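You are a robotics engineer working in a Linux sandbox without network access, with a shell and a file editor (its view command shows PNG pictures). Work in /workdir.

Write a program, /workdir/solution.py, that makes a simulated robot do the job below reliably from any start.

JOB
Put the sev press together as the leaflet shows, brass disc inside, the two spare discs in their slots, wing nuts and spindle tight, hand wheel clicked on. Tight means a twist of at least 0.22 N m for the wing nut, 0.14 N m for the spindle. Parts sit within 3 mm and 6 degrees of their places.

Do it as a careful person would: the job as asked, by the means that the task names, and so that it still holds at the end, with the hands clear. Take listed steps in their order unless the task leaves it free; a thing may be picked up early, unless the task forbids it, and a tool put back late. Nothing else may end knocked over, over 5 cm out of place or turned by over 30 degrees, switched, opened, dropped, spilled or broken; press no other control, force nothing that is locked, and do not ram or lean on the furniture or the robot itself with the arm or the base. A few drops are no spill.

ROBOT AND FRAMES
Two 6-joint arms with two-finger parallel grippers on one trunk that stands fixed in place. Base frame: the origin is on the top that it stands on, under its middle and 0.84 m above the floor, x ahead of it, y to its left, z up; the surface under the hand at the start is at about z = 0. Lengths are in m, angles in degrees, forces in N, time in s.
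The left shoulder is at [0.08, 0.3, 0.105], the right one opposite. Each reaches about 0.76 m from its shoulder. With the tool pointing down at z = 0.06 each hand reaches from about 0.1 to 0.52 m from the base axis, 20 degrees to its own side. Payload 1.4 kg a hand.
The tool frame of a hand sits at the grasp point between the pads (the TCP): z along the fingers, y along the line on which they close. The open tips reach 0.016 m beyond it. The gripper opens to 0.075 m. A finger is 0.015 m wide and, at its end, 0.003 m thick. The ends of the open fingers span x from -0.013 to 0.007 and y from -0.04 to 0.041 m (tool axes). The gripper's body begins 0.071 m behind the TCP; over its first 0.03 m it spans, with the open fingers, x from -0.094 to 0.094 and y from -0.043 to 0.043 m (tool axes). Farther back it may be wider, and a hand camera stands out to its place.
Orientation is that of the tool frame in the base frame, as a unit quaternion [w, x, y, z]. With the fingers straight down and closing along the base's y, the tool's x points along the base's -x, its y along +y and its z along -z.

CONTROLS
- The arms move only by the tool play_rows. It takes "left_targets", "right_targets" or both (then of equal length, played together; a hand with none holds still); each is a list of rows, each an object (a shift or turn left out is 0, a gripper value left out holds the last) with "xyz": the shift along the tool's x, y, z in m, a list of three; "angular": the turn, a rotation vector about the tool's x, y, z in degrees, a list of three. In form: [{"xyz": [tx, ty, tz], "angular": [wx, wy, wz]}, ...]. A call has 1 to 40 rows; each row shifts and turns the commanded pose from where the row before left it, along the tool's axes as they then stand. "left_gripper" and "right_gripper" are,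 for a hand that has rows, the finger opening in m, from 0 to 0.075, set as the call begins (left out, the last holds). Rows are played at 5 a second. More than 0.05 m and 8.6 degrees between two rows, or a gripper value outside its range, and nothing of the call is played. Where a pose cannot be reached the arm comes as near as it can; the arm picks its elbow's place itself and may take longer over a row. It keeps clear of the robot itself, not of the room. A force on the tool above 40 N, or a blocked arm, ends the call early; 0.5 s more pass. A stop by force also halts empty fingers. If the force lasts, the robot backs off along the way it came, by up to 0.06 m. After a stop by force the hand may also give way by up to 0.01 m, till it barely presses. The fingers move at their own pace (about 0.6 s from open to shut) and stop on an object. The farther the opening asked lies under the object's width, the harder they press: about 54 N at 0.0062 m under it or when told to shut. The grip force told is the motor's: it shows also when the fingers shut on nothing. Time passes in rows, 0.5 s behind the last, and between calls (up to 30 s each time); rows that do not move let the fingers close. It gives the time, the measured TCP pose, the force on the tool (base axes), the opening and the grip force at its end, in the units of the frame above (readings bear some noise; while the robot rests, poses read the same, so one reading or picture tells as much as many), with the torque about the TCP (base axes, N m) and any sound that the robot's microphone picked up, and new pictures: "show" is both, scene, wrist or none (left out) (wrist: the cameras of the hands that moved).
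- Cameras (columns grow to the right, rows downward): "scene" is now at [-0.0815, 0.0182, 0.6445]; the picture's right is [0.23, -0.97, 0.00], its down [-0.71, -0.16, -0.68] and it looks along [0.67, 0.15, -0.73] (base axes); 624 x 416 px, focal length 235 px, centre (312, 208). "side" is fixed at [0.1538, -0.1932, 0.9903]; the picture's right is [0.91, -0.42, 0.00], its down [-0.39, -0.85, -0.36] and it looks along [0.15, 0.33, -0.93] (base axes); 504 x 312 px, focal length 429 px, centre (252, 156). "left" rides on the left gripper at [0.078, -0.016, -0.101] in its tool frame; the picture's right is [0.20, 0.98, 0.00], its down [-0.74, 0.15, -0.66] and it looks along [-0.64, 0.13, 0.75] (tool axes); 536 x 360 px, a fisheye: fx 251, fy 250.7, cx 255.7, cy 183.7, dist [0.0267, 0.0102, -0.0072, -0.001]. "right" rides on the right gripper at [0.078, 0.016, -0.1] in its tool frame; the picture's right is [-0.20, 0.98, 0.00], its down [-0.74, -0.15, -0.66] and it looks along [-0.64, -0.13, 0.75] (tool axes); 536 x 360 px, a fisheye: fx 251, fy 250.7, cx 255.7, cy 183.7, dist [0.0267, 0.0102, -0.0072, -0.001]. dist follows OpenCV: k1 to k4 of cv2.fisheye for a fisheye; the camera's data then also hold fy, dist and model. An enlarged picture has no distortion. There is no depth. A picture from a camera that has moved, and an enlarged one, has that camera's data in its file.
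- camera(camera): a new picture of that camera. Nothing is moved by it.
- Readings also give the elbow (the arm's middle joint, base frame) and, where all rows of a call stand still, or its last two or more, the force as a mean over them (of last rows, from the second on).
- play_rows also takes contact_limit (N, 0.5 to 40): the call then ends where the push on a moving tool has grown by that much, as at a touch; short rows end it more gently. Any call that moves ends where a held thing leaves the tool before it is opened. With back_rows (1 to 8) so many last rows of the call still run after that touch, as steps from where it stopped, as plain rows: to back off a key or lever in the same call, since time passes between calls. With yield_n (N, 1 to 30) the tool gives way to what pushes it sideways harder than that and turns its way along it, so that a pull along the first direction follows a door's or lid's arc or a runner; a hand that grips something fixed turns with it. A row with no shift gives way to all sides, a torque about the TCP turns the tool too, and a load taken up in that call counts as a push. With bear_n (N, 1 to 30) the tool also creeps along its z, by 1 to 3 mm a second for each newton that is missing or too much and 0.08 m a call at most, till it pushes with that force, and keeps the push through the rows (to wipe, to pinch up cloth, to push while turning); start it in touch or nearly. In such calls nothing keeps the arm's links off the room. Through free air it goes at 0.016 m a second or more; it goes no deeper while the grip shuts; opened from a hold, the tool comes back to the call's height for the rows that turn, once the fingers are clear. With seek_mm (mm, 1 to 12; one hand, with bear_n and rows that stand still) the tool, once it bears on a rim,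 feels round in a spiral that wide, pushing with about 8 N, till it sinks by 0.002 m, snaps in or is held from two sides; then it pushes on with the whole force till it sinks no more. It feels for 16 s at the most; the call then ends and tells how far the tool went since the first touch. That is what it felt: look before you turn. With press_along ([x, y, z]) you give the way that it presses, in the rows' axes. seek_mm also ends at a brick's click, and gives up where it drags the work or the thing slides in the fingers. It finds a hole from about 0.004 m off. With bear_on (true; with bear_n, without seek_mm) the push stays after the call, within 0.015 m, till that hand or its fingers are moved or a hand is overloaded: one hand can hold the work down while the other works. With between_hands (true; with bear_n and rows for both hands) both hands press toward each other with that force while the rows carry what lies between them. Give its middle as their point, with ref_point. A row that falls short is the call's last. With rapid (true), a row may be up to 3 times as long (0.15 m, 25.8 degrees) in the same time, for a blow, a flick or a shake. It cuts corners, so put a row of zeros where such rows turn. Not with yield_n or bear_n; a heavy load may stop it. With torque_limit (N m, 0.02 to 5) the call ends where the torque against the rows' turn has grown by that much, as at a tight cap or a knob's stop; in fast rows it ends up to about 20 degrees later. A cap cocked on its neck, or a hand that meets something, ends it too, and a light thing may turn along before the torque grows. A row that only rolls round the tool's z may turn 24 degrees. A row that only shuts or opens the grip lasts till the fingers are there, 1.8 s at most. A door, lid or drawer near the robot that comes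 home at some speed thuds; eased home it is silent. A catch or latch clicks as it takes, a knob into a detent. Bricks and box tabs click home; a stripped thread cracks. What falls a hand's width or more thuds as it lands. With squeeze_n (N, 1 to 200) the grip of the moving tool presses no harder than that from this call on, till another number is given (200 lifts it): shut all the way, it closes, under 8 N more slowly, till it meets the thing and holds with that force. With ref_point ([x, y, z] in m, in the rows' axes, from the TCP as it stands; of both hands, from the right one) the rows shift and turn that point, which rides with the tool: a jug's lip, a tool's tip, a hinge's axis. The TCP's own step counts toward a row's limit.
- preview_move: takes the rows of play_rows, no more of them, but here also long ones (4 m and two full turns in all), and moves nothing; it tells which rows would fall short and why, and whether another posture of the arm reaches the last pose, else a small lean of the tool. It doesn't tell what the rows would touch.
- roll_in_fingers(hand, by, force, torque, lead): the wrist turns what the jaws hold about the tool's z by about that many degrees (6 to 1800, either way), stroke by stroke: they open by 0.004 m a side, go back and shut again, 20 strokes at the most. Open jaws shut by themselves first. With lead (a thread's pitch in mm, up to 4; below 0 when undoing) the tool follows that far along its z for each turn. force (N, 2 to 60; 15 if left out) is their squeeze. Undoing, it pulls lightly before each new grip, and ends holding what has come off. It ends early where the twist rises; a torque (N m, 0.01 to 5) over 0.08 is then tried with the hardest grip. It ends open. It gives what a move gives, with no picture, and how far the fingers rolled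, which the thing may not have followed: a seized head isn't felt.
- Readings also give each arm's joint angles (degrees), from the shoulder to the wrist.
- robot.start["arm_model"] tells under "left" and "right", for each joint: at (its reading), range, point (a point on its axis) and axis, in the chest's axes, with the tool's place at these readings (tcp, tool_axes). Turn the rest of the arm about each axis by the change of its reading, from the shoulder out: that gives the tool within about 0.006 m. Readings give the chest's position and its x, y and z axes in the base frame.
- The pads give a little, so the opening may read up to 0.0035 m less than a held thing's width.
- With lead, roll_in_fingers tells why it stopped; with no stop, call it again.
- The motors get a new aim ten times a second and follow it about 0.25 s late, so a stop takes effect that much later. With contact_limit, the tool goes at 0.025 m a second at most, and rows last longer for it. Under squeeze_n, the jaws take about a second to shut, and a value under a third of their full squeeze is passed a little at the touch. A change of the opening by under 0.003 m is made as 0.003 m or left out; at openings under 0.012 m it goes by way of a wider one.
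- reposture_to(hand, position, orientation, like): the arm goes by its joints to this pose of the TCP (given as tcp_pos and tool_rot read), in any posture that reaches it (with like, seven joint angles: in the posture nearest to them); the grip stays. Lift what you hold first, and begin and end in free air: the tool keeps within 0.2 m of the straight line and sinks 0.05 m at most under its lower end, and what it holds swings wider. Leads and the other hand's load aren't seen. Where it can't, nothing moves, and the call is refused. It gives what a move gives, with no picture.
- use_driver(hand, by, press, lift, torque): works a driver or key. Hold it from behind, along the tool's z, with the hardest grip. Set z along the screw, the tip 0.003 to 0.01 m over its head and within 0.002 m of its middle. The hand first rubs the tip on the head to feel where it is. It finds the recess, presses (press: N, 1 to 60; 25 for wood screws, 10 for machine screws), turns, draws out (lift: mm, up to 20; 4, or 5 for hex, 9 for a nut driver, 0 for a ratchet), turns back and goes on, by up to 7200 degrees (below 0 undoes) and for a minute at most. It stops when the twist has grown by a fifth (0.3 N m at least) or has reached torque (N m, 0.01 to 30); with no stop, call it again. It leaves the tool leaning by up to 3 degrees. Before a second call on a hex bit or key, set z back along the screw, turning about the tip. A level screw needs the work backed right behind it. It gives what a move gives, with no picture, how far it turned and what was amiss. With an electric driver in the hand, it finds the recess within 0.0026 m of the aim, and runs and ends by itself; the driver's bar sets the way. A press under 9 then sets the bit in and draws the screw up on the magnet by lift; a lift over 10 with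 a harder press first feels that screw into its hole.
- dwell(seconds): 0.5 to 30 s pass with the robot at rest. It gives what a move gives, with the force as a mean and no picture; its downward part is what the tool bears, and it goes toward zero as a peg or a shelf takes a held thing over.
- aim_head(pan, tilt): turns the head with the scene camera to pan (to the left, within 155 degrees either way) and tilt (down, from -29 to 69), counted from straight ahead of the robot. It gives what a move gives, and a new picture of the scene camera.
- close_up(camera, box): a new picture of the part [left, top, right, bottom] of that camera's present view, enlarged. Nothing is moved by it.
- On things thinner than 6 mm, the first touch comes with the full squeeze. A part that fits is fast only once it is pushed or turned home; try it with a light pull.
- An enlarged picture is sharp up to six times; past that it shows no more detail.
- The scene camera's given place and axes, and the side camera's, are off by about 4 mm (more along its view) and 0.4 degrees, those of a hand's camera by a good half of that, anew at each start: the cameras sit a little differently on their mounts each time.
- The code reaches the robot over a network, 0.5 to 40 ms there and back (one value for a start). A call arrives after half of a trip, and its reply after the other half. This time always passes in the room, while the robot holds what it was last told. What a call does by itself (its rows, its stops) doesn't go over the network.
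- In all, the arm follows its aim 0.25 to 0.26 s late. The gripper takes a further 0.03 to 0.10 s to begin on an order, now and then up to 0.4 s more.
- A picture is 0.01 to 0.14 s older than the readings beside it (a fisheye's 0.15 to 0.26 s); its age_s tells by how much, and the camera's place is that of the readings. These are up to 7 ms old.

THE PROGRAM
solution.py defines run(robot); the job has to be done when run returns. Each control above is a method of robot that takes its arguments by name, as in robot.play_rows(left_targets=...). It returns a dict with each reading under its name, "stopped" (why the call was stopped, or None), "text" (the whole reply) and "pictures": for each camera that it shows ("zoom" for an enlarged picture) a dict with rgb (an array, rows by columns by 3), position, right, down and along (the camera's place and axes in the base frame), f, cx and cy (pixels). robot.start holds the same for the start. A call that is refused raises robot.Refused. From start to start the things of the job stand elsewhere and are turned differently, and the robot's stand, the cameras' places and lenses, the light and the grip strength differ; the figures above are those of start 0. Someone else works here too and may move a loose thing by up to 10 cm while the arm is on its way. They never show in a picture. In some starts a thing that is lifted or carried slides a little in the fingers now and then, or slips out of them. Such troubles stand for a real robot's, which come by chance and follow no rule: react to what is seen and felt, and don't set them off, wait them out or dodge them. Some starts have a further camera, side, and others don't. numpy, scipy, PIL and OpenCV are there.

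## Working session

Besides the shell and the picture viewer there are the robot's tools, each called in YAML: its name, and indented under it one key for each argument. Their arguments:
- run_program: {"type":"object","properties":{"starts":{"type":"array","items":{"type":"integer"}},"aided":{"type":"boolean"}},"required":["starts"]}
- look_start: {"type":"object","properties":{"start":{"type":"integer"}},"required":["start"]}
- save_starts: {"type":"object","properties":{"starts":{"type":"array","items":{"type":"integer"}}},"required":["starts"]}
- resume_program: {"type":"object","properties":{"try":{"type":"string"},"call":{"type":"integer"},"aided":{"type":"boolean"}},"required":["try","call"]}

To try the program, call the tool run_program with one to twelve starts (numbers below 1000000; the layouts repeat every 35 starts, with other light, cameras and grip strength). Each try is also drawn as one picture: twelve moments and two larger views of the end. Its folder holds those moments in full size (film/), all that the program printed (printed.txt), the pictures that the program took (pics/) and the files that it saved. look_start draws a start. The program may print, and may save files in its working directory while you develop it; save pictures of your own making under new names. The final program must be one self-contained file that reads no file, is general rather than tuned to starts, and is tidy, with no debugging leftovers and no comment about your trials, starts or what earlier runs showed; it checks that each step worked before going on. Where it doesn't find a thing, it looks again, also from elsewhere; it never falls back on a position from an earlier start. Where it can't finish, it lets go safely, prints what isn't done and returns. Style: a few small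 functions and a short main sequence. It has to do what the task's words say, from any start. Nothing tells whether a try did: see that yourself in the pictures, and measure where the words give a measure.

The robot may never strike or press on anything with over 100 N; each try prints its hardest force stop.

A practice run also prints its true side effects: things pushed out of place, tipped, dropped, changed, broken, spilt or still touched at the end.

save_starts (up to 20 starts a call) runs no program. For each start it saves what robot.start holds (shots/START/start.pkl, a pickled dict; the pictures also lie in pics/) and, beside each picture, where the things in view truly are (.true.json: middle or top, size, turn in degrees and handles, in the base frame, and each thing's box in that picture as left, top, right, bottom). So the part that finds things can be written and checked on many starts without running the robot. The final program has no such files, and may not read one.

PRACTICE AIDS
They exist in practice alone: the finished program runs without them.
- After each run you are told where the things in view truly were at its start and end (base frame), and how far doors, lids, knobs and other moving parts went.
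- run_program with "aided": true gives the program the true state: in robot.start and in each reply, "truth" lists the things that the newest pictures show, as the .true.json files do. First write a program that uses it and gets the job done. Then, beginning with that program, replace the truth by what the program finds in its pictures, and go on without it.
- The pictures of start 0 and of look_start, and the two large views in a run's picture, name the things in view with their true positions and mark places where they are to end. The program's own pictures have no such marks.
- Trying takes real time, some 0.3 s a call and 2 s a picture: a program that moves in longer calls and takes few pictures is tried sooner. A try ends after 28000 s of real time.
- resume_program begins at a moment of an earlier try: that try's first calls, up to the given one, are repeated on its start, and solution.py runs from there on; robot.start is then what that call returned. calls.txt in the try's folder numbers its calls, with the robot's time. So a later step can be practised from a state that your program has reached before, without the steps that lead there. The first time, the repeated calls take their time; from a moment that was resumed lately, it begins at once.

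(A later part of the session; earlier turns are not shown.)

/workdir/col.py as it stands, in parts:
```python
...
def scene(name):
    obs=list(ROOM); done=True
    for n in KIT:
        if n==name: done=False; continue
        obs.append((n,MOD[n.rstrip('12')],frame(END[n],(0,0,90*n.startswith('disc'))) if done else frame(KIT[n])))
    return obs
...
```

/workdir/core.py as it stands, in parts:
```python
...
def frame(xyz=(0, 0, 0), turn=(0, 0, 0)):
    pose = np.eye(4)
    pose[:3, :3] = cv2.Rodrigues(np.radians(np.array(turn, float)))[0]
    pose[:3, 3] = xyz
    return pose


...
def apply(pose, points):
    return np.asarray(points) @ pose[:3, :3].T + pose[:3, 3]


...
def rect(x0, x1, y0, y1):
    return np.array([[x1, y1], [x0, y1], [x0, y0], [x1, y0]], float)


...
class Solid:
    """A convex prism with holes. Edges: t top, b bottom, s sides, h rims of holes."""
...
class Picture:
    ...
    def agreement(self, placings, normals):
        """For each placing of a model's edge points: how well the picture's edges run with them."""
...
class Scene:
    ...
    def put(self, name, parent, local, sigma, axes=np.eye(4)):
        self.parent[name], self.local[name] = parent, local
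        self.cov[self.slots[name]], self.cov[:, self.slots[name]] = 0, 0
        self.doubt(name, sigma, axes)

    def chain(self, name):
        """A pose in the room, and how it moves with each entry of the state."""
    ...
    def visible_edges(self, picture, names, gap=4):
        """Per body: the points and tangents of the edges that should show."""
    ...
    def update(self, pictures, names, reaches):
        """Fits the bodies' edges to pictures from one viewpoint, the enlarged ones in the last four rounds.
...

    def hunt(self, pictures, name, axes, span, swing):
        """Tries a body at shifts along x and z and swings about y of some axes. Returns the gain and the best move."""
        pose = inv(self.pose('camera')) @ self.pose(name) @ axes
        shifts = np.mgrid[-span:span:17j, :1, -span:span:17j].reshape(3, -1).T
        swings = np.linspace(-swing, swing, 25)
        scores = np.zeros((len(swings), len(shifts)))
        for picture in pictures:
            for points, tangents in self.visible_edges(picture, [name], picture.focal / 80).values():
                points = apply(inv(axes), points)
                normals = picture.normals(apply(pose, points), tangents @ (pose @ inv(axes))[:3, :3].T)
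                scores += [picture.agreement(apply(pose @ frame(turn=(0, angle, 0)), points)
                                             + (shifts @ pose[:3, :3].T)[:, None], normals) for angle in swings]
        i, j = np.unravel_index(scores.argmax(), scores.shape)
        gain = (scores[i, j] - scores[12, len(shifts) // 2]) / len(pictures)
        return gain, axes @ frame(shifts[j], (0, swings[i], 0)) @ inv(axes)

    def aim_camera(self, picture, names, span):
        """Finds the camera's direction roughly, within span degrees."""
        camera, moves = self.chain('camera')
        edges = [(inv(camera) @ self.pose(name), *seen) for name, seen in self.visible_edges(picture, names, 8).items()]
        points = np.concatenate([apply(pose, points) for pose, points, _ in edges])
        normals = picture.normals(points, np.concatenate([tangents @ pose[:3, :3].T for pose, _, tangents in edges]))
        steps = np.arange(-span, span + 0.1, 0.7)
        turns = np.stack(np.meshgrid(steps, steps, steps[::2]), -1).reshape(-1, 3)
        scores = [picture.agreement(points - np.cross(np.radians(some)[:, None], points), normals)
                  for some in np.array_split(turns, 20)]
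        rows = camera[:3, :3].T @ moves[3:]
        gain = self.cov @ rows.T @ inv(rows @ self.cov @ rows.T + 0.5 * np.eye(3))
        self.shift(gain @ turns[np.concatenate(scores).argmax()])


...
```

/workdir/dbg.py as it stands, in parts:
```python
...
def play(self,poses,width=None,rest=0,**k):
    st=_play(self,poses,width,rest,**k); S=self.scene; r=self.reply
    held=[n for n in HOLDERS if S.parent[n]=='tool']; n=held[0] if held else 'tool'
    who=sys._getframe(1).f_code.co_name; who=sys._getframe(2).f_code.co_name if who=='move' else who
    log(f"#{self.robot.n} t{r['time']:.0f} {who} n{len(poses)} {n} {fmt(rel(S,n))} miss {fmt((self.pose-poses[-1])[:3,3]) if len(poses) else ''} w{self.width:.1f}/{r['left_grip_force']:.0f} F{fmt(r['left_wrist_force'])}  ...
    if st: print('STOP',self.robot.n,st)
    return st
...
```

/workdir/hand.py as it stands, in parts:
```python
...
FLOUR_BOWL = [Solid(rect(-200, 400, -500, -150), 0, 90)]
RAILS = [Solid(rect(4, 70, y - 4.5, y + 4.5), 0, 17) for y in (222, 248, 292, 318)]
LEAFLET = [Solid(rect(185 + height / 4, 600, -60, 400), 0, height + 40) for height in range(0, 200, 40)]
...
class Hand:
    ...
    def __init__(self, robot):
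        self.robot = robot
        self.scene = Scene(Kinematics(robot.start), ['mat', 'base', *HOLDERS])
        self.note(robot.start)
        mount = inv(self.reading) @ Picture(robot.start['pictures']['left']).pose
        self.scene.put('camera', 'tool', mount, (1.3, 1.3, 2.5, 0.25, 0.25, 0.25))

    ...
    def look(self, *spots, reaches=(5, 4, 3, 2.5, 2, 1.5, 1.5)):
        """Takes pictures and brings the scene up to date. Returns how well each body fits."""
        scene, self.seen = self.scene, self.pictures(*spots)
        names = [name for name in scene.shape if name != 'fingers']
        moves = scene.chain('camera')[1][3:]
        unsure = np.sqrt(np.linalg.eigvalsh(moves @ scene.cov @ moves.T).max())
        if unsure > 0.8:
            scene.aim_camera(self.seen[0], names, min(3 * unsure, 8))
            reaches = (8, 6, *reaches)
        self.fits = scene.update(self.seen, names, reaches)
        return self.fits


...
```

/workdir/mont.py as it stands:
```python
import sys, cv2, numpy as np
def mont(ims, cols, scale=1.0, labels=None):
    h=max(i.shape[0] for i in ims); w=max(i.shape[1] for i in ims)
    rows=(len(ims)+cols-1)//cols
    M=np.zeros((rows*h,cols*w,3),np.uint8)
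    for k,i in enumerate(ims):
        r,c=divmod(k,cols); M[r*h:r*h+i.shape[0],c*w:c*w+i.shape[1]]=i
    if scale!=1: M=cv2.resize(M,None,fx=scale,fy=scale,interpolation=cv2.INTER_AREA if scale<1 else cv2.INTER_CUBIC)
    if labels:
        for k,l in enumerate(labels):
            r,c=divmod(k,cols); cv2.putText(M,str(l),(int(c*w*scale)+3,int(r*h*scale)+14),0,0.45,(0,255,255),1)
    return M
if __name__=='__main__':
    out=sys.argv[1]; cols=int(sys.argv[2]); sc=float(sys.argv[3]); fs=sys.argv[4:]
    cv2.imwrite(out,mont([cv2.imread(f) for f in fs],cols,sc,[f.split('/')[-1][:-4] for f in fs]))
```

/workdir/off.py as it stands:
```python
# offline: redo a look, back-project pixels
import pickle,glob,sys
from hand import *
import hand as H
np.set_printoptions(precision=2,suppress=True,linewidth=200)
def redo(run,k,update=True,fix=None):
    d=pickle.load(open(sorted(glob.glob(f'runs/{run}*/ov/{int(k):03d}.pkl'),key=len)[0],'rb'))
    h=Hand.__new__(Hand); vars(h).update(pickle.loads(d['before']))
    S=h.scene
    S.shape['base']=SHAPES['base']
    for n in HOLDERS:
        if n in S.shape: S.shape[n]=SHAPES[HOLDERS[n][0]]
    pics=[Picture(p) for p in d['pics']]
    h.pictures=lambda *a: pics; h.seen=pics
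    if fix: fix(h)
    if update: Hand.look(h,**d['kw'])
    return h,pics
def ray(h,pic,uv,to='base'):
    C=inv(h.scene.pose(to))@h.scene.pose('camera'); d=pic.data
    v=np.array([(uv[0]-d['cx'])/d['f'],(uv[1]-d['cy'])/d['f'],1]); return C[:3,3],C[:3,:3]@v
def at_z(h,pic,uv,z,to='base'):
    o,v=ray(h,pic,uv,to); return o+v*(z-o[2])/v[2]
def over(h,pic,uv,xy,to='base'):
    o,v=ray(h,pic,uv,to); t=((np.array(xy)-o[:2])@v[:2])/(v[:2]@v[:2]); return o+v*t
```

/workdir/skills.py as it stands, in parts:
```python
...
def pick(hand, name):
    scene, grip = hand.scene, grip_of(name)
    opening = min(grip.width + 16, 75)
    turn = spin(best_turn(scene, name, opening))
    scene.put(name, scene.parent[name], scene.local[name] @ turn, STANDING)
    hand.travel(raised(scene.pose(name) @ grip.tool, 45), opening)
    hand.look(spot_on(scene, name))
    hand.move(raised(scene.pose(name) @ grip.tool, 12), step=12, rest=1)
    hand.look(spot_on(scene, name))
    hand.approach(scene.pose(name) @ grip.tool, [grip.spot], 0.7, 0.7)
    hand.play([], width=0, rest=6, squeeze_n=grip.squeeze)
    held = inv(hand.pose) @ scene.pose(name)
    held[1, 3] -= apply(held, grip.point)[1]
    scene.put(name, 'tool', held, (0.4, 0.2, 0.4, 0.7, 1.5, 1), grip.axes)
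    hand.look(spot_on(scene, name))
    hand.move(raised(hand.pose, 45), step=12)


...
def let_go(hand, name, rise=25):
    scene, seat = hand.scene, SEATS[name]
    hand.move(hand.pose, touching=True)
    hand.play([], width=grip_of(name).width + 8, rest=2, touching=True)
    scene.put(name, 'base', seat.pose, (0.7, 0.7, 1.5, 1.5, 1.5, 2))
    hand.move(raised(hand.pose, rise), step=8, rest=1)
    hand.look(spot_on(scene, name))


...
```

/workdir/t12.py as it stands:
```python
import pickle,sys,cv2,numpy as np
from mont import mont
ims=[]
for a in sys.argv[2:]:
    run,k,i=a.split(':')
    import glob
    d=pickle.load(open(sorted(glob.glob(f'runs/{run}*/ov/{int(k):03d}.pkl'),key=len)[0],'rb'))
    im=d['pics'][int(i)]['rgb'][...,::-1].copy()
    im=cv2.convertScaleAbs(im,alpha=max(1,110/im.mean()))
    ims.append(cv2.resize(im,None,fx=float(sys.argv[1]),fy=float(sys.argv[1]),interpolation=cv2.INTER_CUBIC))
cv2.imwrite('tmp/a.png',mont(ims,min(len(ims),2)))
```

View /workdir/tmp/a.png

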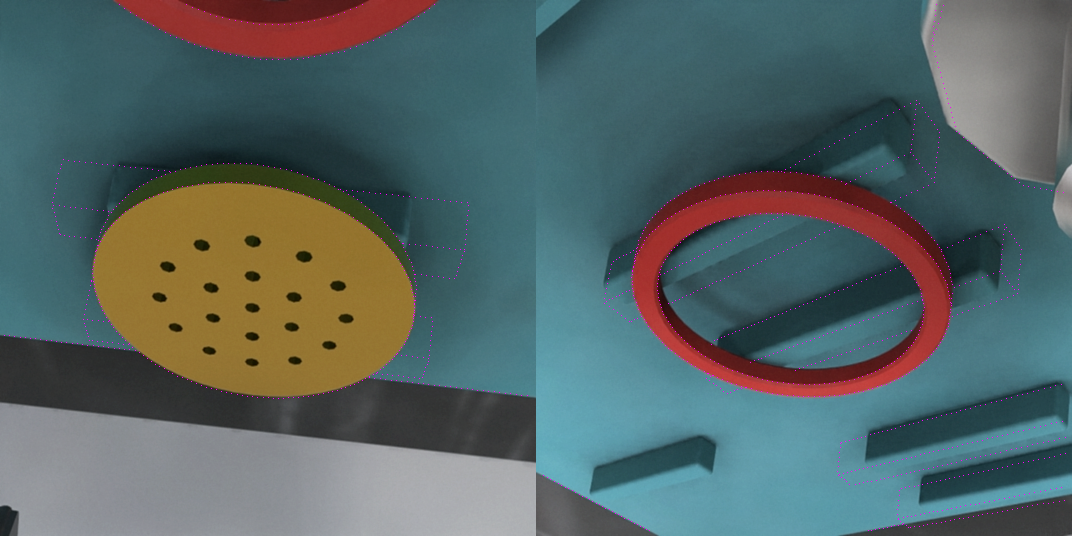

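```bash
cd /workdir; python - <<'E'
s=open('core.py').read()
a=s.index("    def hunt"); b=s.index("    def aim_camera")
s=s[:a]+'''    def hunt(self, picture, name, axes):
        """Looks for a held part that has slid along x and z or swung about y of the axes of its grip."""
        pose = inv(self.pose('camera')) @ self.pose(name) @ axes
        shifts, swings = np.mgrid[-9:9:25j, :1, -9:9:25j].reshape(3, -1).T, np.linspace(-18, 18, 25)
        for points, tangents in self.visible_edges(picture, [name]).values():
            points = apply(inv(axes), points)
            normals = picture.normals(apply(pose, points), tangents @ (pose @ inv(axes))[:3, :3].T)
            scores = np.array([picture.agreement(apply(pose @ frame(turn=(0, swing, 0)), points)
                                                 + (shifts @ pose[:3, :3].T)[:, None], normals) for swing in swings])
            scores -= 0.005 * (norm(shifts, axis=1) + np.abs(swings)[:, None] / 2)
            i, j = np.unravel_index(scores.argmax(), scores.shape)
            if scores[i, j] > max(scores[12, len(shifts) // 2] + 0.2, 0.4):
                moved = axes @ frame(shifts[j], (0, swings[i], 0)) @ inv(axes)
                self.put(name, 'tool', self.local[name] @ moved, (1.5, 0.3, 1.5, 1, 3, 1), axes)

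'''+s[b:]
open('core.py','w').write(s)
s=open('hand.py').read()
s=s.replace("RAILS = [Solid(rect(4, 70, y - 4.5, y + 4.5), 0, 17) for y in (222, 248, 292, 318)]","RAILS = [Solid(rect(37 - half, 37 + half, y + side - 4, y + side + 4), 0, 17)\n         for y, half in ((235, 29), (305, 23)) for side in (-12.5, 12.5)]")
s=s.replace("""        moves = scene.chain('camera')[1][3:]
""","""        if self.held:
            scene.hunt(self.seen[0], *self.held)
        moves = scene.chain('camera')[1][3:]
""").replace("        self.robot = robot\n","        self.robot, self.held = robot, None\n")
open('hand.py','w').write(s)
s=open('skills.py').read()
s=s.replace("""(0.4, 0.2, 0.4, 0.7, 1.5, 1), grip.axes)
""","""(0.4, 0.2, 0.4, 0.7, 1.5, 1), grip.axes)
    hand.held = name, grip.axes
""").replace("""(0.7, 0.7, 1.5, 1.5, 1.5, 2))
""","""(0.7, 0.7, 1.5, 1.5, 1.5, 2))
    hand.held = None
""")
open('skills.py','w').write(s)
s=open('off.py').read()
s=s.replace("vars(h).update(","h.held=None; vars(h).update(")
open('off.py','w').write(s)
s=open('dbg.py').read()
s=s.replace("vars(h).update(","h.held=None; vars(h).update(").replace("print('STOP',self.robot.n,st)","print('STOP',self.robot.n,st[:90])")
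open('dbg.py','w').write(s)
E
python -c "import skills"
```

```text
(no output)
```

run_program:
  starts: [9,12,2]

```text
start 9: the program crashed; ended at 276 s after 309 calls; force stops 1, the hardest at 40 N; side effects: none; picture: runs/017_start9/film.png
truly, at the start (base frame, m): press base middle [0.345, 0.062, 0.092], turned -87.0 degrees; catch bowl middle [0.216, 0.35, 0.021], turned -87.0 degrees; black spacer middle [0.3, 0.36, 0.033], turned -87.0 degrees; black spacer middle [0.303, 0.305, 0.033], turned -87.0 degrees; disc cradle middle [0.454, 0.304, 0.026], turned -87.0 degrees; brass sev disc middle [0.372, 0.369, 0.018], turned -87.0 degrees; steel star disc middle [0.387, 0.2, 0.033], turned -177.0 degrees; copper ribbon disc middle [0.384, 0.24, 0.033], turned -177.0 degrees; red sealing ring middle [0.376, 0.3, 0.018], turned -87.0 degrees; brass barrel middle [0.221, 0.25, 0.043], turned -87.0 degrees; piston middle [0.219, 0.173, 0.035], turned -87.0 degrees; top bridge middle [0.467, 0.074, 0.025], turned -87.0 degrees; wing nut middle [0.227, 0.03, 0.018], turned 3.0 degrees; wing nut middle [0.23, -0.02, 0.018], turned 3.0 degrees; spindle middle [0.307, 0.245, 0.039], turned -87.0 degrees; black hand wheel middle [0.223, 0.097, 0.02], turned -87.0 degrees
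truly, at the end (base frame, m): press base middle [0.345, 0.062, 0.092], turned -87.0 degrees; catch bowl middle [0.352, 0.067, 0.037], turned 130.0 degrees; black spacer middle [0.35, 0.124, 0.047], turned -115.0 degrees; black spacer middle [0.356, 0.0, 0.047], turned -115.0 degrees; disc cradle middle [0.353, 0.062, 0.081], turned -86.0 degrees; brass sev disc middle [0.353, 0.063, 0.079], turned 102.0 degrees; steel star disc middle [0.302, 0.091, 0.048], turned 93.0 degrees; copper ribbon disc middle [0.306, 0.027, 0.048], turned 93.0 degrees; red sealing ring middle [0.373, 0.3, 0.018], turned -83.0 degrees; brass barrel middle [0.221, 0.25, 0.043], turned -87.0 degrees; piston middle [0.219, 0.173, 0.035], turned -87.0 degrees; top bridge middle [0.467, 0.074, 0.025], turned -87.0 degrees; wing nut middle [0.227, 0.03, 0.018], turned 3.0 degrees; wing nut middle [0.23, -0.02, 0.018], turned 3.0 degrees; spindle middle [0.307, 0.245, 0.039], turned -87.0 degrees; black hand wheel middle [0.223, 0.097, 0.02], turned -87.0 degrees
== bowl call 9 t 7.6
bowl [1.3 1.6 19.4 1.9 -0.6 -0.2] 0.54
== star disc call 49 t 42.0
star disc [-49.4 32.9 22.1 -1.9 -0.9 -89.1] 0.75
== ribbon disc call 85 t 73.7
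ribbon disc [-49.7 -31.0 24.8 -2.3 -0.6 -89.9] 0.8
== first spacer call 121 t 104.5
first spacer [-0.6 -62.4 21.8 -0.2 -0.5 -0.2] 0.85
== second spacer call 155 t 136.4
second spacer [0.3 62.0 21.7 -0.2 -0.3 0.1] 0.8
== cradle call 194 t 173.9
cradle [0.2 0.4 71.7 -0.0 0.2 0.1] 0.83
== brass disc call 230 t 206.6
brass disc [-0.2 0.1 77.1 0.3 -0.4 0.1] 0.96
== ring call 268 t 239.2
STOP 282 stopped in row 4 (left hand): the held thing left the tool; the commanded pose is now the 
STOP 305 stopped in row 1 (left hand): the force on the tool passed its limit at 40 N (the readings
ring [0.0 0.4 83.7 -1.2 -0.1 0.2] 0.31
== barrel call 308 t 272.2
STOP 309 stopped in row 13 (left hand): the arm was blocked; the commanded pose is now the measured
Traceback (most recent call last):
  File "solution.py", line 10, in run
    checkpoint(h,n); place(h,n); print(n,fmt(rel(h.scene,n)),round(h.fits.get(n,0),2))
                     ~~~~~^^^^^
  File "/workdir/skills.py", line 180, in place
    pick(hand, name)
    ~~~~^^^^^^^^^^^^
  File "/workdir/skills.py", line 60, in pick
    hand.travel(raised(scene.pose(name) @ grip.tool, 45), opening)
    ~~~~~~~~~~~^^^^^^^^^^^^^^^^^^^^^^^^^^^^^^^^^^^^^^^^^^^^^^^^^^^
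  File "/workdir/hand.py", line 189, in travel
    raise Trouble(stopped)
core.Trouble: stopped in row 13 (left hand): the arm was blocked; the commanded pose is now the measured one

start 12: the program ran to its end; ended at 370 s after 426 calls; force stops 1, the hardest at 96 N; side effects: none; picture: runs/017_start12/film.png
truly, at the start (base frame, m): press base middle [0.365, 0.19, 0.092], turned -90.0 degrees; catch bowl middle [0.255, 0.486, 0.021], turned -90.0 degrees; black spacer middle [0.34, 0.49, 0.033], turned -90.0 degrees; black spacer middle [0.339, 0.435, 0.033], turned -90.0 degrees; disc cradle middle [0.489, 0.424, 0.026], turned -90.0 degrees; brass sev disc middle [0.412, 0.494, 0.018], turned -90.0 degrees; steel star disc middle [0.416, 0.324, 0.033], turned 180.0 degrees; copper ribbon disc middle [0.416, 0.364, 0.033], turned 180.0 degrees; red sealing ring middle [0.411, 0.424, 0.018], turned -90.0 degrees; brass barrel middle [0.254, 0.386, 0.043], turned -90.0 degrees; piston middle [0.247, 0.309, 0.035], turned -90.0 degrees; top bridge middle [0.488, 0.194, 0.025], turned -90.0 degrees; wing nut middle [0.246, 0.166, 0.018], turned 0.0 degrees; wing nut middle [0.245, 0.116, 0.018], turned 0.0 degrees; spindle middle [0.339, 0.375, 0.039], turned -90.0 degrees; black hand wheel middle [0.246, 0.233, 0.02], turned -90.0 degrees
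truly, at the end (base frame, m): press base middle [0.365, 0.189, 0.092], turned -90.0 degrees; catch bowl middle [0.374, 0.189, 0.035], turned 129.0 degrees; black spacer middle [0.374, 0.25, 0.047], turned 171.0 degrees; black spacer middle [0.373, 0.126, 0.047], turned -108.0 degrees; disc cradle middle [0.373, 0.189, 0.081], turned -90.0 degrees; brass sev disc middle [0.373, 0.19, 0.079], turned 96.0 degrees; steel star disc middle [0.324, 0.219, 0.048], turned -90.0 degrees; copper ribbon disc middle [0.324, 0.156, 0.048], turned 89.0 degrees; red sealing ring middle [0.409, 0.424, 0.018], turned -88.0 degrees; brass barrel middle [0.272, 0.48, 0.043], turned -92.0 degrees; piston middle [0.376, 0.189, 0.108], turned -159.0 degrees; top bridge middle [0.374, 0.189, 0.164], turned -90.0 degrees; wing nut middle [0.246, 0.165, 0.018], turned 0.0 degrees; wing nut middle [0.245, 0.115, 0.018], turned 0.0 degrees; spindle middle [0.339, 0.375, 0.039], turned -90.0 degrees; black hand wheel middle [0.246, 0.232, 0.02], turned -90.0 degrees
== bowl call 9 t 7.8
bowl [0.8 1.5 21.9 -0.2 0.5 0.3] 0.82
== star disc call 48 t 40.8
star disc [-49.8 33.2 23.8 -2.4 -1.1 -89.8] 0.79
== ribbon disc call 83 t 71.6
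ribbon disc [-49.6 -31.4 21.9 -1.1 -1.0 -90.4] 0.72
== first spacer call 121 t 103.9
first spacer [-0.5 -62.0 22.3 -0.3 -0.3 0.7] 0.87
== second spacer call 154 t 135.0
second spacer [0.3 62.2 21.5 -0.2 -0.4 0.1] 0.85
== cradle call 191 t 172.0
cradle [0.8 0.3 71.6 -0.0 0.2 -0.1] 0.84
== brass disc call 232 t 207.9
brass disc [-0.2 0.1 77.3 0.2 -0.4 0.0] 0.88
== ring call 273 t 242.3
STOP 288 stopped in row 4 (left hand): the held thing left the tool; the commanded pose is now the 
STOP 313 stopped in row 1 (left hand): the force on the tool passed its limit at 96 N (the readings
ring [0.0 1.3 85.1 -1.9 0.0 0.2] 0.25
== barrel call 316 t 279.1
barrel [-0.3 -0.1 85.3 -2.9 0.4 0.2] 0.21
== piston call 349 t 307.2
piston [0.3 0.2 81.6 -0.7 1.1 0.0] 0.71
== bridge call 388 t 338.6
bridge [1.0 0.4 155.2 -0.1 -0.1 -0.1] 0.82
== first nut call 426 t 369.5

start 2: the program crashed; ended at 348 s after 375 calls; force stops 0; side effects: sp spacer0 is still touched; picture: runs/017_start2/film.png
truly, at the start (base frame, m): press base middle [0.354, 0.172, 0.092], turned -84.0 degrees; catch bowl middle [0.211, 0.453, 0.021], turned -84.0 degrees; black spacer middle [0.294, 0.468, 0.033], turned -84.0 degrees; black spacer middle [0.3, 0.413, 0.033], turned -84.0 degrees; disc cradle middle [0.451, 0.419, 0.026], turned -84.0 degrees; brass sev disc middle [0.366, 0.48, 0.018], turned -84.0 degrees; steel star disc middle [0.389, 0.312, 0.033], turned -174.0 degrees; copper ribbon disc middle [0.385, 0.352, 0.033], turned -174.0 degrees; red sealing ring middle [0.373, 0.411, 0.018], turned -84.0 degrees; brass barrel middle [0.221, 0.354, 0.043], turned -84.0 degrees; piston middle [0.223, 0.277, 0.035], turned -84.0 degrees; top bridge middle [0.476, 0.191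, 0.025], turned -84.0 degrees; wing nut middle [0.238, 0.135, 0.018], turned 6.0 degrees; wing nut middle [0.244, 0.085, 0.018], turned 6.0 degrees; spindle middle [0.307, 0.353, 0.039], turned -84.0 degrees; black hand wheel middle [0.231, 0.201, 0.02], turned -84.0 degrees
truly, at the end (base frame, m): press base middle [0.352, 0.172, 0.092], turned -83.0 degrees; catch bowl middle [0.358, 0.173, 0.035], turned 138.0 degrees; black spacer middle [0.349, 0.235, 0.18], turned -125.0 degrees; black spacer middle [0.368, 0.111, 0.047], turned -115.0 degrees; disc cradle middle [0.45, 0.419, 0.026], turned -84.0 degrees; brass sev disc middle [0.365, 0.48, 0.018], turned -84.0 degrees; steel star disc middle [0.301, 0.195, 0.048], turned 98.0 degrees; copper ribbon disc middle [0.315, 0.138, 0.047], turned -83.0 degrees; red sealing ring middle [0.372, 0.411, 0.018], turned -84.0 degrees; brass barrel middle [0.221, 0.354, 0.043], turned -84.0 degrees; piston middle [0.222, 0.277, 0.035], turned -84.0 degrees; top bridge middle [0.475, 0.191, 0.025], turned -84.0 degrees; wing nut middle [0.238, 0.134, 0.018], turned 6.0 degrees; wing nut middle [0.243, 0.085, 0.018], turned 6.0 degrees; spindle middle [0.306, 0.353, 0.039], turned -84.0 degrees; black hand wheel middle [0.23, 0.201, 0.02], turned -84.0 degrees
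== bowl call 9 t 7.8
bowl [0.8 1.1 22.5 -0.3 1.2 0.1] 0.82
== star disc call 46 t 39.2
star disc [-49.9 31.5 23.0 2.1 -0.3 -90.2] 0.71
== ribbon disc call 162 t 147.2
ribbon disc [-48.5 -31.5 21.9 0.3 -2.0 -93.6] 0.38
== first spacer call 198 t 177.1
first spacer [-0.7 -62.0 22.4 -0.3 -0.0 -0.2] 0.86
== second spacer call 232 t 208.5
Traceback (most recent call last):
  File "solution.py", line 10, in run
    checkpoint(h,n); place(h,n); print(n,fmt(rel(h.scene,n)),round(h.fits.get(n,0),2))
                     ~~~~~^^^^^
  File "/workdir/skills.py", line 182, in place
    (dip if name in ('brass disc', 'ring') else insert)(hand, name)
    ~~~~~~~~~~~~~~~~~~~~~~~~~~~~~~~~~~~~~~~~~~~~~~~~~~~^^^^^^^^^^^^
  File "/workdir/skills.py", line 156, in insert
    raise Trouble(f'the {name} does not go in')
core.Trouble: the second spacer does not go in
```

```bash
cd /workdir; grep -A40 "===== star" runs/017_start2/trace.txt | cut -c1-165 | sed -n 3,36p; grep -A50 "===== second sp" runs/017_start2/trace.txt | cut -c1-165 | sed -n 3,36p
```

```text
   look 11 star disc fit 0.67 base 0.24 at [47.6 134.5 7.7 -0.0 0.2 -1.8] 
#50 t46 pick n3 tool [49.5 134.3 69.7 3.1 179.8 -0.4] miss [1.7 0.0 1.9] w19.0/0 F[0.5 0.2 -0.8] Tz-0.03 
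   look 12 star disc fit 0.62 base 0.26 at [47.6 134.5 7.7 -0.0 0.2 -1.7] 
#53 t47 approach n1 tool [48.7 134.9 60.9 3.2 179.9 -0.3] miss [0.6 0.5 -0.4] w19.0/0 F[0.9 -0.4 0.4] Tz-0.03 
#54 t47 approach n1 tool [47.2 134.5 57.0 3.2 179.8 -0.3] miss [-0.7 -0.1 -0.8] w19.0/0 F[1.0 0.3 0.4] Tz0.01 
#55 t48 approach n1 tool [47.5 134.2 56.2 -3.2 -179.9 0.3] miss [-0.2 -0.4 -0.0] w19.0/0 F[-0.2 0.3 -0.2] Tz0.01 
#56 t50 pick n0 tool [47.4 134.0 56.1 -2.6 -179.9 0.3] miss  w2.3/29 F[-0.5 0.1 -0.1] Tz-0.03 
   look 13 star disc fit 0.68 base 0.29 at [47.5 134.3 7.7 -0.0 0.2 -0.6] inhand [-0.5 0.1 0.3 -0.2 -0.1 -1.0]
#59 t52 pick n4 star disc [48.8 134.4 48.4 -0.1 0.5 -0.6] miss [1.3 0.4 -4.3] w2.3/30 F[-0.6 -0.2 -1.4] Tz0.01 
#60 t57 travel n18 star disc [-49.8 31.5 48.8 1.4 -1.9 -89.7] miss [-0.8 -0.4 0.8] w2.3/29 F[-1.2 0.6 -2.1] Tz-0.02 
   look 14 star disc fit 0.64 base 0.21 at [-50.7 31.4 50.3 1.4 -1.7 -89.3] inhand [-0.7 0.1 0.1 0.0 -0.3 -1.1]
#64 t58 approach n1 star disc [-48.7 31.1 47.6 1.6 -1.4 -89.9] miss [0.7 -0.8 1.1] w2.3/29 F[0.4 -1.7 0.1] Tz0.05 
#65 t58 approach n1 star disc [-49.9 31.2 45.5 1.6 -1.3 -90.1] miss [-0.8 -0.9 0.1] w2.3/30 F[-0.2 -0.4 -0.3] Tz0.04 
#66 t59 approach n1 star disc [-49.0 31.5 44.7 1.6 -1.4 -90.1] miss [0.1 -0.3 0.1] w2.3/29 F[-0.1 0.3 0.0] Tz0.0 
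#67 t60 insert n1 star disc [-49.5 32.0 43.0 1.6 -1.3 -90.1] miss [-0.3 -0.2 -0.0] w2.3/30 F[0.7 -0.4 -0.2] Tz-0.03 
   look 15 star disc fit 0.91 base 0.21 at [-50.4 29.9 45.9 2.5 -0.3 -91.3] inhand [-3.1 -0.2 -2.5 -0.0 1.1 -0.1]
#71 t61 approach n1 star disc [-49.0 32.5 39.0 1.8 -1.3 -90.4] miss [0.1 0.6 -1.6] w2.3/29 F[1.5 -2.0 0.0] Tz0.04 
#72 t62 approach n1 star disc [-48.5 32.5 38.3 1.8 -1.7 -90.3] miss [0.2 0.7 0.5] w2.3/29 F[0.5 -0.6 0.4] Tz0.03 
#73 t62 approach n1 star disc [-48.6 32.3 38.3 1.8 -1.7 -90.4] miss [0.3 0.3 0.8] w2.3/29 F[0.2 -1.0 0.7] Tz0.0 
#74 t63 approach n1 star disc [-48.8 31.8 38.3 1.8 -1.7 -90.5] miss [0.2 -0.2 0.8] w2.3/30 F[-0.7 0.3 2.7] Tz-0.04 
#75 t64 approach n1 star disc [-48.3 32.6 38.4 2.0 -1.7 -90.4] miss [0.5 0.7 0.9] w2.3/30 F[1.1 -1.2 3.1] Tz0.01 
#76 t64 approach n1 star disc [-48.8 31.8 38.2 1.9 -2.2 -90.5] miss [-0.1 0.0 0.6] w2.3/30 F[0.7 0.2 3.5] Tz0.05 
#77 t65 approach n1 star disc [-48.6 32.4 38.2 1.8 -1.8 -90.0] miss [0.1 0.4 0.7] w2.3/30 F[1.2 -1.0 1.7] Tz-0.01 
#78 t67 press_in n6 star disc [-48.5 32.2 37.9 2.0 -2.3 -89.8] miss [-0.3 -0.1 11.6] w2.3/29 F[-0.2 -1.4 10.1] Tz-0.02 
#79 t71 press_in n18 star disc [-48.3 32.4 37.9 2.4 -2.4 -89.6] miss [-0.3 -0.0 11.6] w2.3/30 F[0.4 -1.5 9.4] Tz-0.01 
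#80 t72 insert n3 star disc [-51.2 33.0 39.3 1.4 -0.9 -89.5] miss [-1.9 0.4 -3.7] w2.3/30 F[-2.1 1.1 -1.3] Tz0.04 
   look 16 star disc fit 0.87 base 0.24 at [-51.3 33.1 40.4 2.1 -2.1 -89.2] inhand [-3.0 -0.3 -2.8 -0.0 1.1 -0.1]
#84 t74 approach n1 star disc [-49.8 32.0 39.4 1.7 -1.4 -90.1] miss [-0.1 -0.7 1.1] w2.3/29 F[0.4 -0.5 1.0] Tz0.01 
#85 t74 approach n1 star disc [-49.7 31.9 39.3 1.4 -1.5 -89.9] miss [-0.2 -0.3 1.3] w2.3/29 F[-0.4 -0.4 2.3] Tz-0.01 
#86 t75 approach n1 star disc [-49.5 32.1 39.2 1.4 -1.4 -90.1] miss [-0.1 -0.3 1.3] w2.3/30 F[0.2 -0.3 4.6] Tz0.02 
#87 t76 approach n1 star disc [-49.4 32.1 39.2 1.4 -1.4 -90.1] miss [0.0 -0.3 1.3] w2.3/30 F[1.1 -0.6 4.5] Tz-0.01 
#88 t76 approach n1 star disc [-49.3 32.1 39.2 1.5 -1.7 -90.1] miss [-0.2 -0.2 1.3] w2.3/29 F[0.7 -0.4 3.6] Tz0.01 
#89 t77 approach n1 star disc [-49.2 32.3 39.0 1.5 -1.9 -90.1] miss [0.0 0.1 1.1] w2.3/30 F[0.7 -0.7 4.7] Tz-0.01 
#90 t78 approach n1 star disc [-49.2 32.3 38.9 1.5 -1.9 -90.1] miss [0.1 -0.1 1.1] w2.3/29 F[0.8 -2.0 7.5] Tz-0.02 
   look 35 second spacer fit 0.83 base 0.24 at [-19.1 299.1 8.1 0.0 0.3 37.1] 
#236 t214 pick n3 tool [-24.7 298.5 70.5 -8.8 141.8 2.6] miss [-0.4 -0.0 0.2] w36.1/0 F[0.4 0.8 0.3] Tz-0.02 
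   look 36 second spacer fit 0.76 base 0.00 at [-19.1 299.1 8.1 0.0 0.3 37.1] 
#239 t215 approach n1 tool [-23.8 299.4 62.7 -8.8 142.2 2.8] miss [0.4 0.9 -0.4] w36.1/0 F[-0.3 0.7 0.6] Tz-0.02 
#240 t216 approach n1 tool [-23.7 298.1 60.0 -8.5 142.2 2.9] miss [0.6 -0.4 -0.0] w36.1/0 F[1.2 0.3 1.4] Tz-0.04 
#241 t216 approach n1 tool [-24.6 299.2 58.6 -8.7 142.3 2.8] miss [-0.5 0.6 -0.3] w36.1/0 F[1.1 0.1 1.7] Tz0.03 
#242 t217 approach n1 tool [-24.3 298.3 58.6 -8.6 142.3 2.9] miss [0.0 -0.3 0.3] w36.1/0 F[0.0 -0.3 -0.3] Tz0.03 
#243 t220 pick n0 tool [-24.2 298.3 57.4 -8.6 142.6 3.2] miss  w19.0/26 F[-0.7 0.1 -0.1] Tz0.0 
   look 37 second spacer fit 0.83 base 0.00 at [-18.8 299.1 8.1 0.6 0.3 37.1] inhand [-1.1 -0.1 -0.6 -0.3 -0.3 0.2]
#246 t221 pick n4 second spacer [-18.7 298.9 51.0 0.7 0.5 36.9] miss [0.1 -0.3 -2.1] w19.0/26 F[-1.3 -1.2 -1.3] Tz-0.02 
#247 t224 travel n9 second spacer [-2.6 62.6 186.4 0.5 -0.6 -0.5] miss [-3.1 -0.2 0.3] w19.0/26 F[0.2 0.1 -1.6] Tz-0.02 
   look 38 second spacer fit 0.83 base 0.60 at [-3.4 60.8 187.3 1.3 -0.8 0.2] inhand [-1.3 -0.1 -0.3 -0.4 -0.2 0.3]
#251 t225 approach n1 second spacer [0.2 62.6 185.3 0.0 0.1 0.2] miss [0.6 0.8 1.2] w19.0/26 F[0.8 -1.0 2.4] Tz0.02 
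#252 t226 approach n1 second spacer [0.5 62.3 184.9 0.0 0.1 0.1] miss [0.4 0.3 1.6] w18.7/26 F[-0.4 -0.4 0.3] Tz0.03 
#253 t226 approach n1 second spacer [0.4 61.4 181.2 0.1 0.3 -0.0] miss [0.6 -0.6 -1.9] w18.7/26 F[0.4 0.2 -0.8] Tz-0.01 
#254 t228 insert n4 second spacer [2.5 61.6 163.6 -0.3 -0.4 -0.0] miss [2.2 0.2 0.6] w18.7/26 F[1.4 -0.4 0.7] Tz0.02 
   look 39 second spacer fit 0.82 base 0.48 at [1.9 61.1 164.3 0.1 -0.1 0.2] inhand [-1.3 -0.1 -0.2 -0.4 -0.1 0.3]
#258 t229 approach n1 second spacer [2.0 61.1 162.0 -0.1 -0.5 0.1] miss [1.6 -0.5 2.1] w18.7/26 F[1.7 -0.9 1.5] Tz-0.04 
#259 t229 approach n1 second spacer [2.4 61.4 159.3 -0.1 -0.8 0.2] miss [1.9 -0.2 0.3] w18.7/26 F[0.6 -0.5 0.0] Tz-0.02 
#260 t230 approach n1 second spacer [2.2 61.6 159.2 -0.1 -0.7 0.2] miss [1.4 -0.1 1.2] w18.7/26 F[1.1 -0.8 0.5] Tz0.01 
#261 t231 approach n1 second spacer [2.0 61.0 158.8 -0.2 -0.8 -0.3] miss [1.4 -0.6 0.9] w18.7/26 F[2.1 0.1 0.9] Tz-0.04 
#262 t231 approach n1 second spacer [1.9 61.4 158.6 -0.2 -0.5 -0.0] miss [1.4 -0.2 0.8] w18.7/26 F[1.2 0.4 0.0] Tz-0.03 
#263 t232 approach n1 second spacer [2.0 61.6 158.2 -0.3 -0.6 0.1] miss [1.8 0.0 0.6] w18.7/25 F[2.5 -0.3 0.5] Tz0.02 
#264 t233 approach n1 second spacer [2.3 62.6 158.4 -0.2 -0.6 0.1] miss [1.5 0.9 0.9] w18.7/26 F[2.1 -0.8 -0.2] Tz0.06 
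#265 t235 press_in n6 second spacer [3.0 62.5 154.4 -0.7 -1.7 0.0] miss [-0.3 0.4 7.8] w18.7/27 F[1.4 0.1 3.3] Tz0.01 
#266 t239 press_in n18 second spacer [2.7 62.1 154.1 -0.4 -1.5 0.0] miss [-0.3 -0.3 7.5] w18.7/26 F[-0.1 -0.3 4.6] Tz0.02 
#267 t240 insert n3 second spacer [1.7 61.7 159.7 0.1 0.0 -0.0] miss [1.7 -0.1 -3.3] w18.7/26 F[1.8 -1.0 -1.2] Tz0.01 
   look 40 second spacer fit 0.82 base 0.50 at [1.8 61.4 160.1 0.3 -0.3 0.3] inhand [-1.4 -0.1 -0.3 -0.5 -0.1 0.4]
#271 t241 approach n1 second spacer [1.9 62.2 160.1 0.3 -0.4 0.3] miss [1.9 0.2 1.8] w18.7/27 F[4.0 -0.4 -0.5] Tz-0.02 
#272 t242 approach n1 second spacer [1.9 61.9 159.9 0.0 -0.9 0.3] miss [1.5 -0.0 1.7] w18.7/26 F[4.9 0.0 -0.3] Tz-0.02 
#273 t243 approach n1 second spacer [1.8 62.1 159.9 0.3 -0.9 -0.2] miss [1.2 -0.3 1.6] w18.7/26 F[3.2 -1.3 0.5] Tz-0.03 
#274 t243 approach n1 second spacer [2.0 62.7 159.7 -0.5 -0.7 -0.1] miss [1.4 1.0 1.4] w18.7/26 F[2.3 -1.2 -0.5] Tz0.02 
#275 t244 approach n1 second spacer [1.4 61.8 159.8 -0.1 -0.4 -0.1] miss [1.2 -0.4 1.7] w18.7/26 F[2.4 -0.1 -1.3] Tz-0.03 
#276 t245 approach n1 second spacer [1.5 62.0 159.8 0.0 -0.6 -0.2] miss [1.5 -0.2 1.6] w18.7/26 F[4.3 -0.1 1.4] Tz0.03 
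```

```bash
cd /workdir; for s in 9 12; do grep -A22 "===== ring" runs/017_start$s/trace.txt | cut -c1-165 | grep -v approach | head -8; done; grep -A22 "===== barrel" runs/017_start12/trace.txt | cut -c1-165 | head -12; grep -o "look [0-9]* t=[0-9]*\|barel:[0-9]*" runs/017_start12/looks.txt | tr '\n' ' ' | cut -c900-; python t12.py 1 017_start9:47:1 017_start12:51:1
```

```text
===== ring 268 real 319
#269 t244 travel n16 tool [37.7 235.7 73.3 36.5 138.7 -13.0] miss [1.1 -0.9 1.1] w66.7/0 F[0.2 0.1 0.8] Tz0.03 
   look 48 ring fit 0.28 base 0.53 at [40.0 232.3 15.7 -0.1 0.1 60.5] 
#272 t245 pick n3 tool [35.8 234.0 39.8 36.6 138.7 -12.4] miss [0.2 -0.8 0.6] w66.7/0 F[-2.5 0.3 0.5] Tz0.03 
   look 49 ring fit 0.35 base 0.69 at [40.1 232.3 15.7 -0.1 0.1 60.6] 
#279 t252 pick n0 tool [35.8 235.8 25.8 35.7 138.7 -12.2] miss  w45.5/3 F[-0.5 0.2 2.5] Tz0.12 
   look 50 ring fit 0.57 base 0.64 at [41.2 233.0 13.4 -1.5 -0.0 60.8] inhand [-0.6 0.1 1.5 0.8 -1.0 -0.0]
#282 t254 pick n4 ring [41.1 233.1 54.7 -1.1 0.3 60.5] miss [0.1 -0.1 -3.6] w20.5/0 F[1.6 0.2 -0.1] Tz0.0 stopped in row 4 (left hand): the held thing left the tool;
===== ring 273 real 392
#274 t248 travel n20 tool [36.2 232.1 75.9 -48.3 135.4 16.4] miss [3.2 0.4 3.2] w66.8/0 F[-1.1 0.6 -0.8] Tz-0.01 
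   look 48 ring fit 0.96 base 0.00 at [37.0 233.9 16.1 -0.1 0.2 130.2] 
#277 t250 pick n4 tool [32.6 231.9 40.0 -50.2 136.0 16.5] miss [-0.5 1.1 0.4] w66.8/0 F[-0.4 0.1 0.2] Tz0.0 
   look 49 ring fit 0.88 base 0.00 at [37.0 234.0 16.1 -0.1 0.2 130.3] 
#285 t256 pick n0 tool [34.3 231.8 28.7 -48.9 135.5 17.3] miss  w50.5/4 F[0.7 0.4 1.8] Tz-0.15 
   look 50 ring fit 0.82 base 0.00 at [37.1 234.0 16.0 0.1 -0.1 130.1] inhand [1.7 0.2 -0.3 0.2 0.4 -0.6]
#288 t259 pick n4 ring [35.4 232.5 60.2 -0.2 0.5 130.8] miss [-1.5 -1.5 -0.8] w24.9/0 F[0.7 -0.2 0.6] Tz-0.02 stopped in row 4 (left hand): the held thing left the t
===== barrel 316 real 461
#317 t283 travel n14 tool [-123.0 193.3 119.1 0.0 161.9 0.1] miss [-0.2 -1.6 0.6] w67.2/0 F[-0.9 0.8 1.5] Tz0.03 
   look 55 barrel fit 0.04 base 0.65 at [-116.8 195.4 7.9 -0.0 0.0 40.2] 
#320 t285 pick n3 tool [-119.3 195.1 84.6 0.0 162.3 -0.2] miss [0.0 -0.3 -0.9] w67.2/0 F[-0.1 0.1 -0.2] Tz-0.01 
   look 56 barrel fit 0.06 base 0.66 at [-116.8 195.4 7.9 -0.0 0.0 40.1] 
#323 t286 approach n1 tool [-119.1 195.8 78.3 0.1 162.2 -0.2] miss [0.1 0.4 0.2] w67.2/0 F[0.2 -0.4 -0.3] Tz0.03 
#324 t286 approach n1 tool [-118.1 196.2 76.1 0.1 162.1 -0.2] miss [1.1 0.7 0.7] w67.2/0 F[0.7 0.4 1.0] Tz0.0 
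#325 t287 approach n1 tool [-119.6 196.6 73.4 -0.1 162.3 -0.0] miss [-0.5 1.1 -1.1] w67.2/0 F[0.2 0.1 0.5] Tz0.02 
#326 t288 approach n1 tool [-119.4 195.8 73.7 0.2 162.3 -0.4] miss [-0.2 0.2 0.3] w67.2/0 F[-0.7 0.1 0.2] Tz-0.01 
#327 t291 pick n0 tool [-119.3 195.3 73.7 -0.3 162.4 -0.2] miss  w0.8/0 F[0.0 0.2 0.9] Tz0.01 
   look 57 barrel fit 0.08 base 0.66 at [-116.1 195.4 7.4 -0.6 -0.7 40.1] inhand [0.2 0.1 0.3 -0.1 -1.3 0.1]
#330 t293 pick n4 barrel [-117.6 192.8 49.3 -0.6 -0.4 39.9] miss [-1.0 -2.5 -3.1] w0.8/0 F[-1.8 -0.8 -1.4] Tz-0.01 
rel:16 look 59 t=299 barel:19 look 60 t=307 barel:21 look 61 t=311 barel:26 look 62 t=312 barel:29 look 63 t=319 barel:26 look 64 t=324 barel:14 look 65 t=327 barel:15 look 66 t=339 barel:14 look 67 t=342 barel:17 look 68 t=344 barel:12 look 69 t=349 barel:22 look 70 t=354 barel:20 look 71 t=358 barel:19 look 72 t=370 barel:32 
```

```bash
cd /workdir; head -5 runs/017_start2/looks.txt | cut -c1-250; grep -o "look [0-9]* t=[0-9]*\|barel:[0-9]*" runs/017_start12/looks.txt | tr '\n' ' ' | sed 's/look//g' | cut -c1-700; echo; tail -7 runs/017_start9/trace.txt | cut -c1-200; python - <<'E'
import cv2
from mont import mont
cv2.imwrite('tmp/a.png',mont([cv2.imread(f'runs/017_start2/ov/{k:03d}.jpg') for k in (1,2,3,4)],2))
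E
```

```text
look 1 t=0 d=[-10.62   5.25  -1.72  -1.37  -2.87   3.68] basse:37 brasc:38 brige:70 crale:70 firer:48 matat:63 ribsc:79 rinng:80 secer:58 spile:36 stasc:67
look 2 t=4 d=[-2.32  0.76  0.97 -0.2  -1.05  0.69] barel:86 basse:42 bowwl:81 brasc:82 brige:32 crale:44 firer:69 matat:62 pison:79 rinng:45 secer:69 spile:61 stasc:46 wheel:89
look 3 t=6 d=[-0.15 -0.98 -0.14 -0.1  -0.19 -0.02] barel:83 basse:43 bowwl:91 brasc:81 brige:38 crale:44 firut:73 firer:80 matat:77 pison:63 ribsc:57 rinng:48 secut:72 secer:74 spile:65 stasc:34 wheel:77
look 4 t=8 d=[-2.81 -1.92 -0.82 -0.18 -0.03  0.05] basse:44 brige:68 crale:70 firut:63 matat:89 ribsc:37 secut:56 stasc:31 wheel:33
look 5 t=12 d=[ 0.86 -0.59  1.42  0.29 -0.74  0.02] barel:83 bowwl:82 brasc:50 crale:55 firer:78 matat:77 ribsc:42 rinng:42 secer:50 spile:51 stasc:29
 1 t=0  2 t=4 barel:83  3 t=6 barel:88  4 t=8  5 t=12 barel:84  6 t=14 barel:86  7 t=20 barel:89  8 t=27  9 t=29  10 t=41  11 t=46  12 t=48  13 t=53  14 t=59  15 t=62  16 t=72  17 t=76  18 t=78  19 t=85  20 t=92  21 t=94  22 t=104  23 t=108 barel:4  24 t=110 barel:16  25 t=116 barel:27  26 t=121  27 t=124  28 t=135  29 t=140 barel:2  30 t=141 barel:8  31 t=148 barel:2  32 t=153  33 t=156  34 t=172  35 t=176  36 t=177  37 t=185  38 t=191  39 t=197  40 t=208  41 t=213  42 t=215  43 t=220  44 t=229  45 t=232  46 t=239  47 t=242  48 t=248  49 t=250  50 t=256  51 t=264  52 t=269  53 t=276  54 t=279  55 t=283 barel:4  56 t=285 barel:6  57 t=291 barel:8  58 t=296 barel:16  59 t=299 barel:19  60 t=3

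   look 53 ring fit 0.18 base 0.62 at [-1.4 11.0 101.4 20.0 0.9 0.4] inhand [10.5 -0.8 3.7 1.0 -17.7 -0.2]
#304 t270 let_go n1 ring [-1.1 11.1 101.6 19.9 0.8 0.3] miss [0.2 0.1 0.2] w0.0/5 F[0.2 8.1 10.8] Tz-0.08 
#305 t271 let_go n0 ring [2.2 -0.1 96.0 18.1 0.8 0.2] miss  w44.5/0 F[-1.3 2.6 -1.1] Tz-0.02 stopped in row 1 (left hand): the force on the tool passed its limit at 40 N (the readings are from after t
#306 t272 let_go n4 tool [4.0 -16.9 135.2 125.9 125.9 -1.5] miss [1.3 -4.2 -2.1] w20.3/0 F[-1.5 1.2 0.0] Tz0.02 
   look 54 ring fit 0.31 base 0.63 at [0.0 0.4 83.7 -1.2 -0.1 0.2] 
===== barrel 308 real 385
#309 t276 travel n16 tool [-126.2 148.0 148.5 38.5 147.9 -9.0] miss [-0.6 -46.4 29.9] w67.0/0 F[-0.2 0.5 -0.7] Tz-0.01 stopped in row 13 (left hand): the arm was blocked; the commanded pose is now the
```

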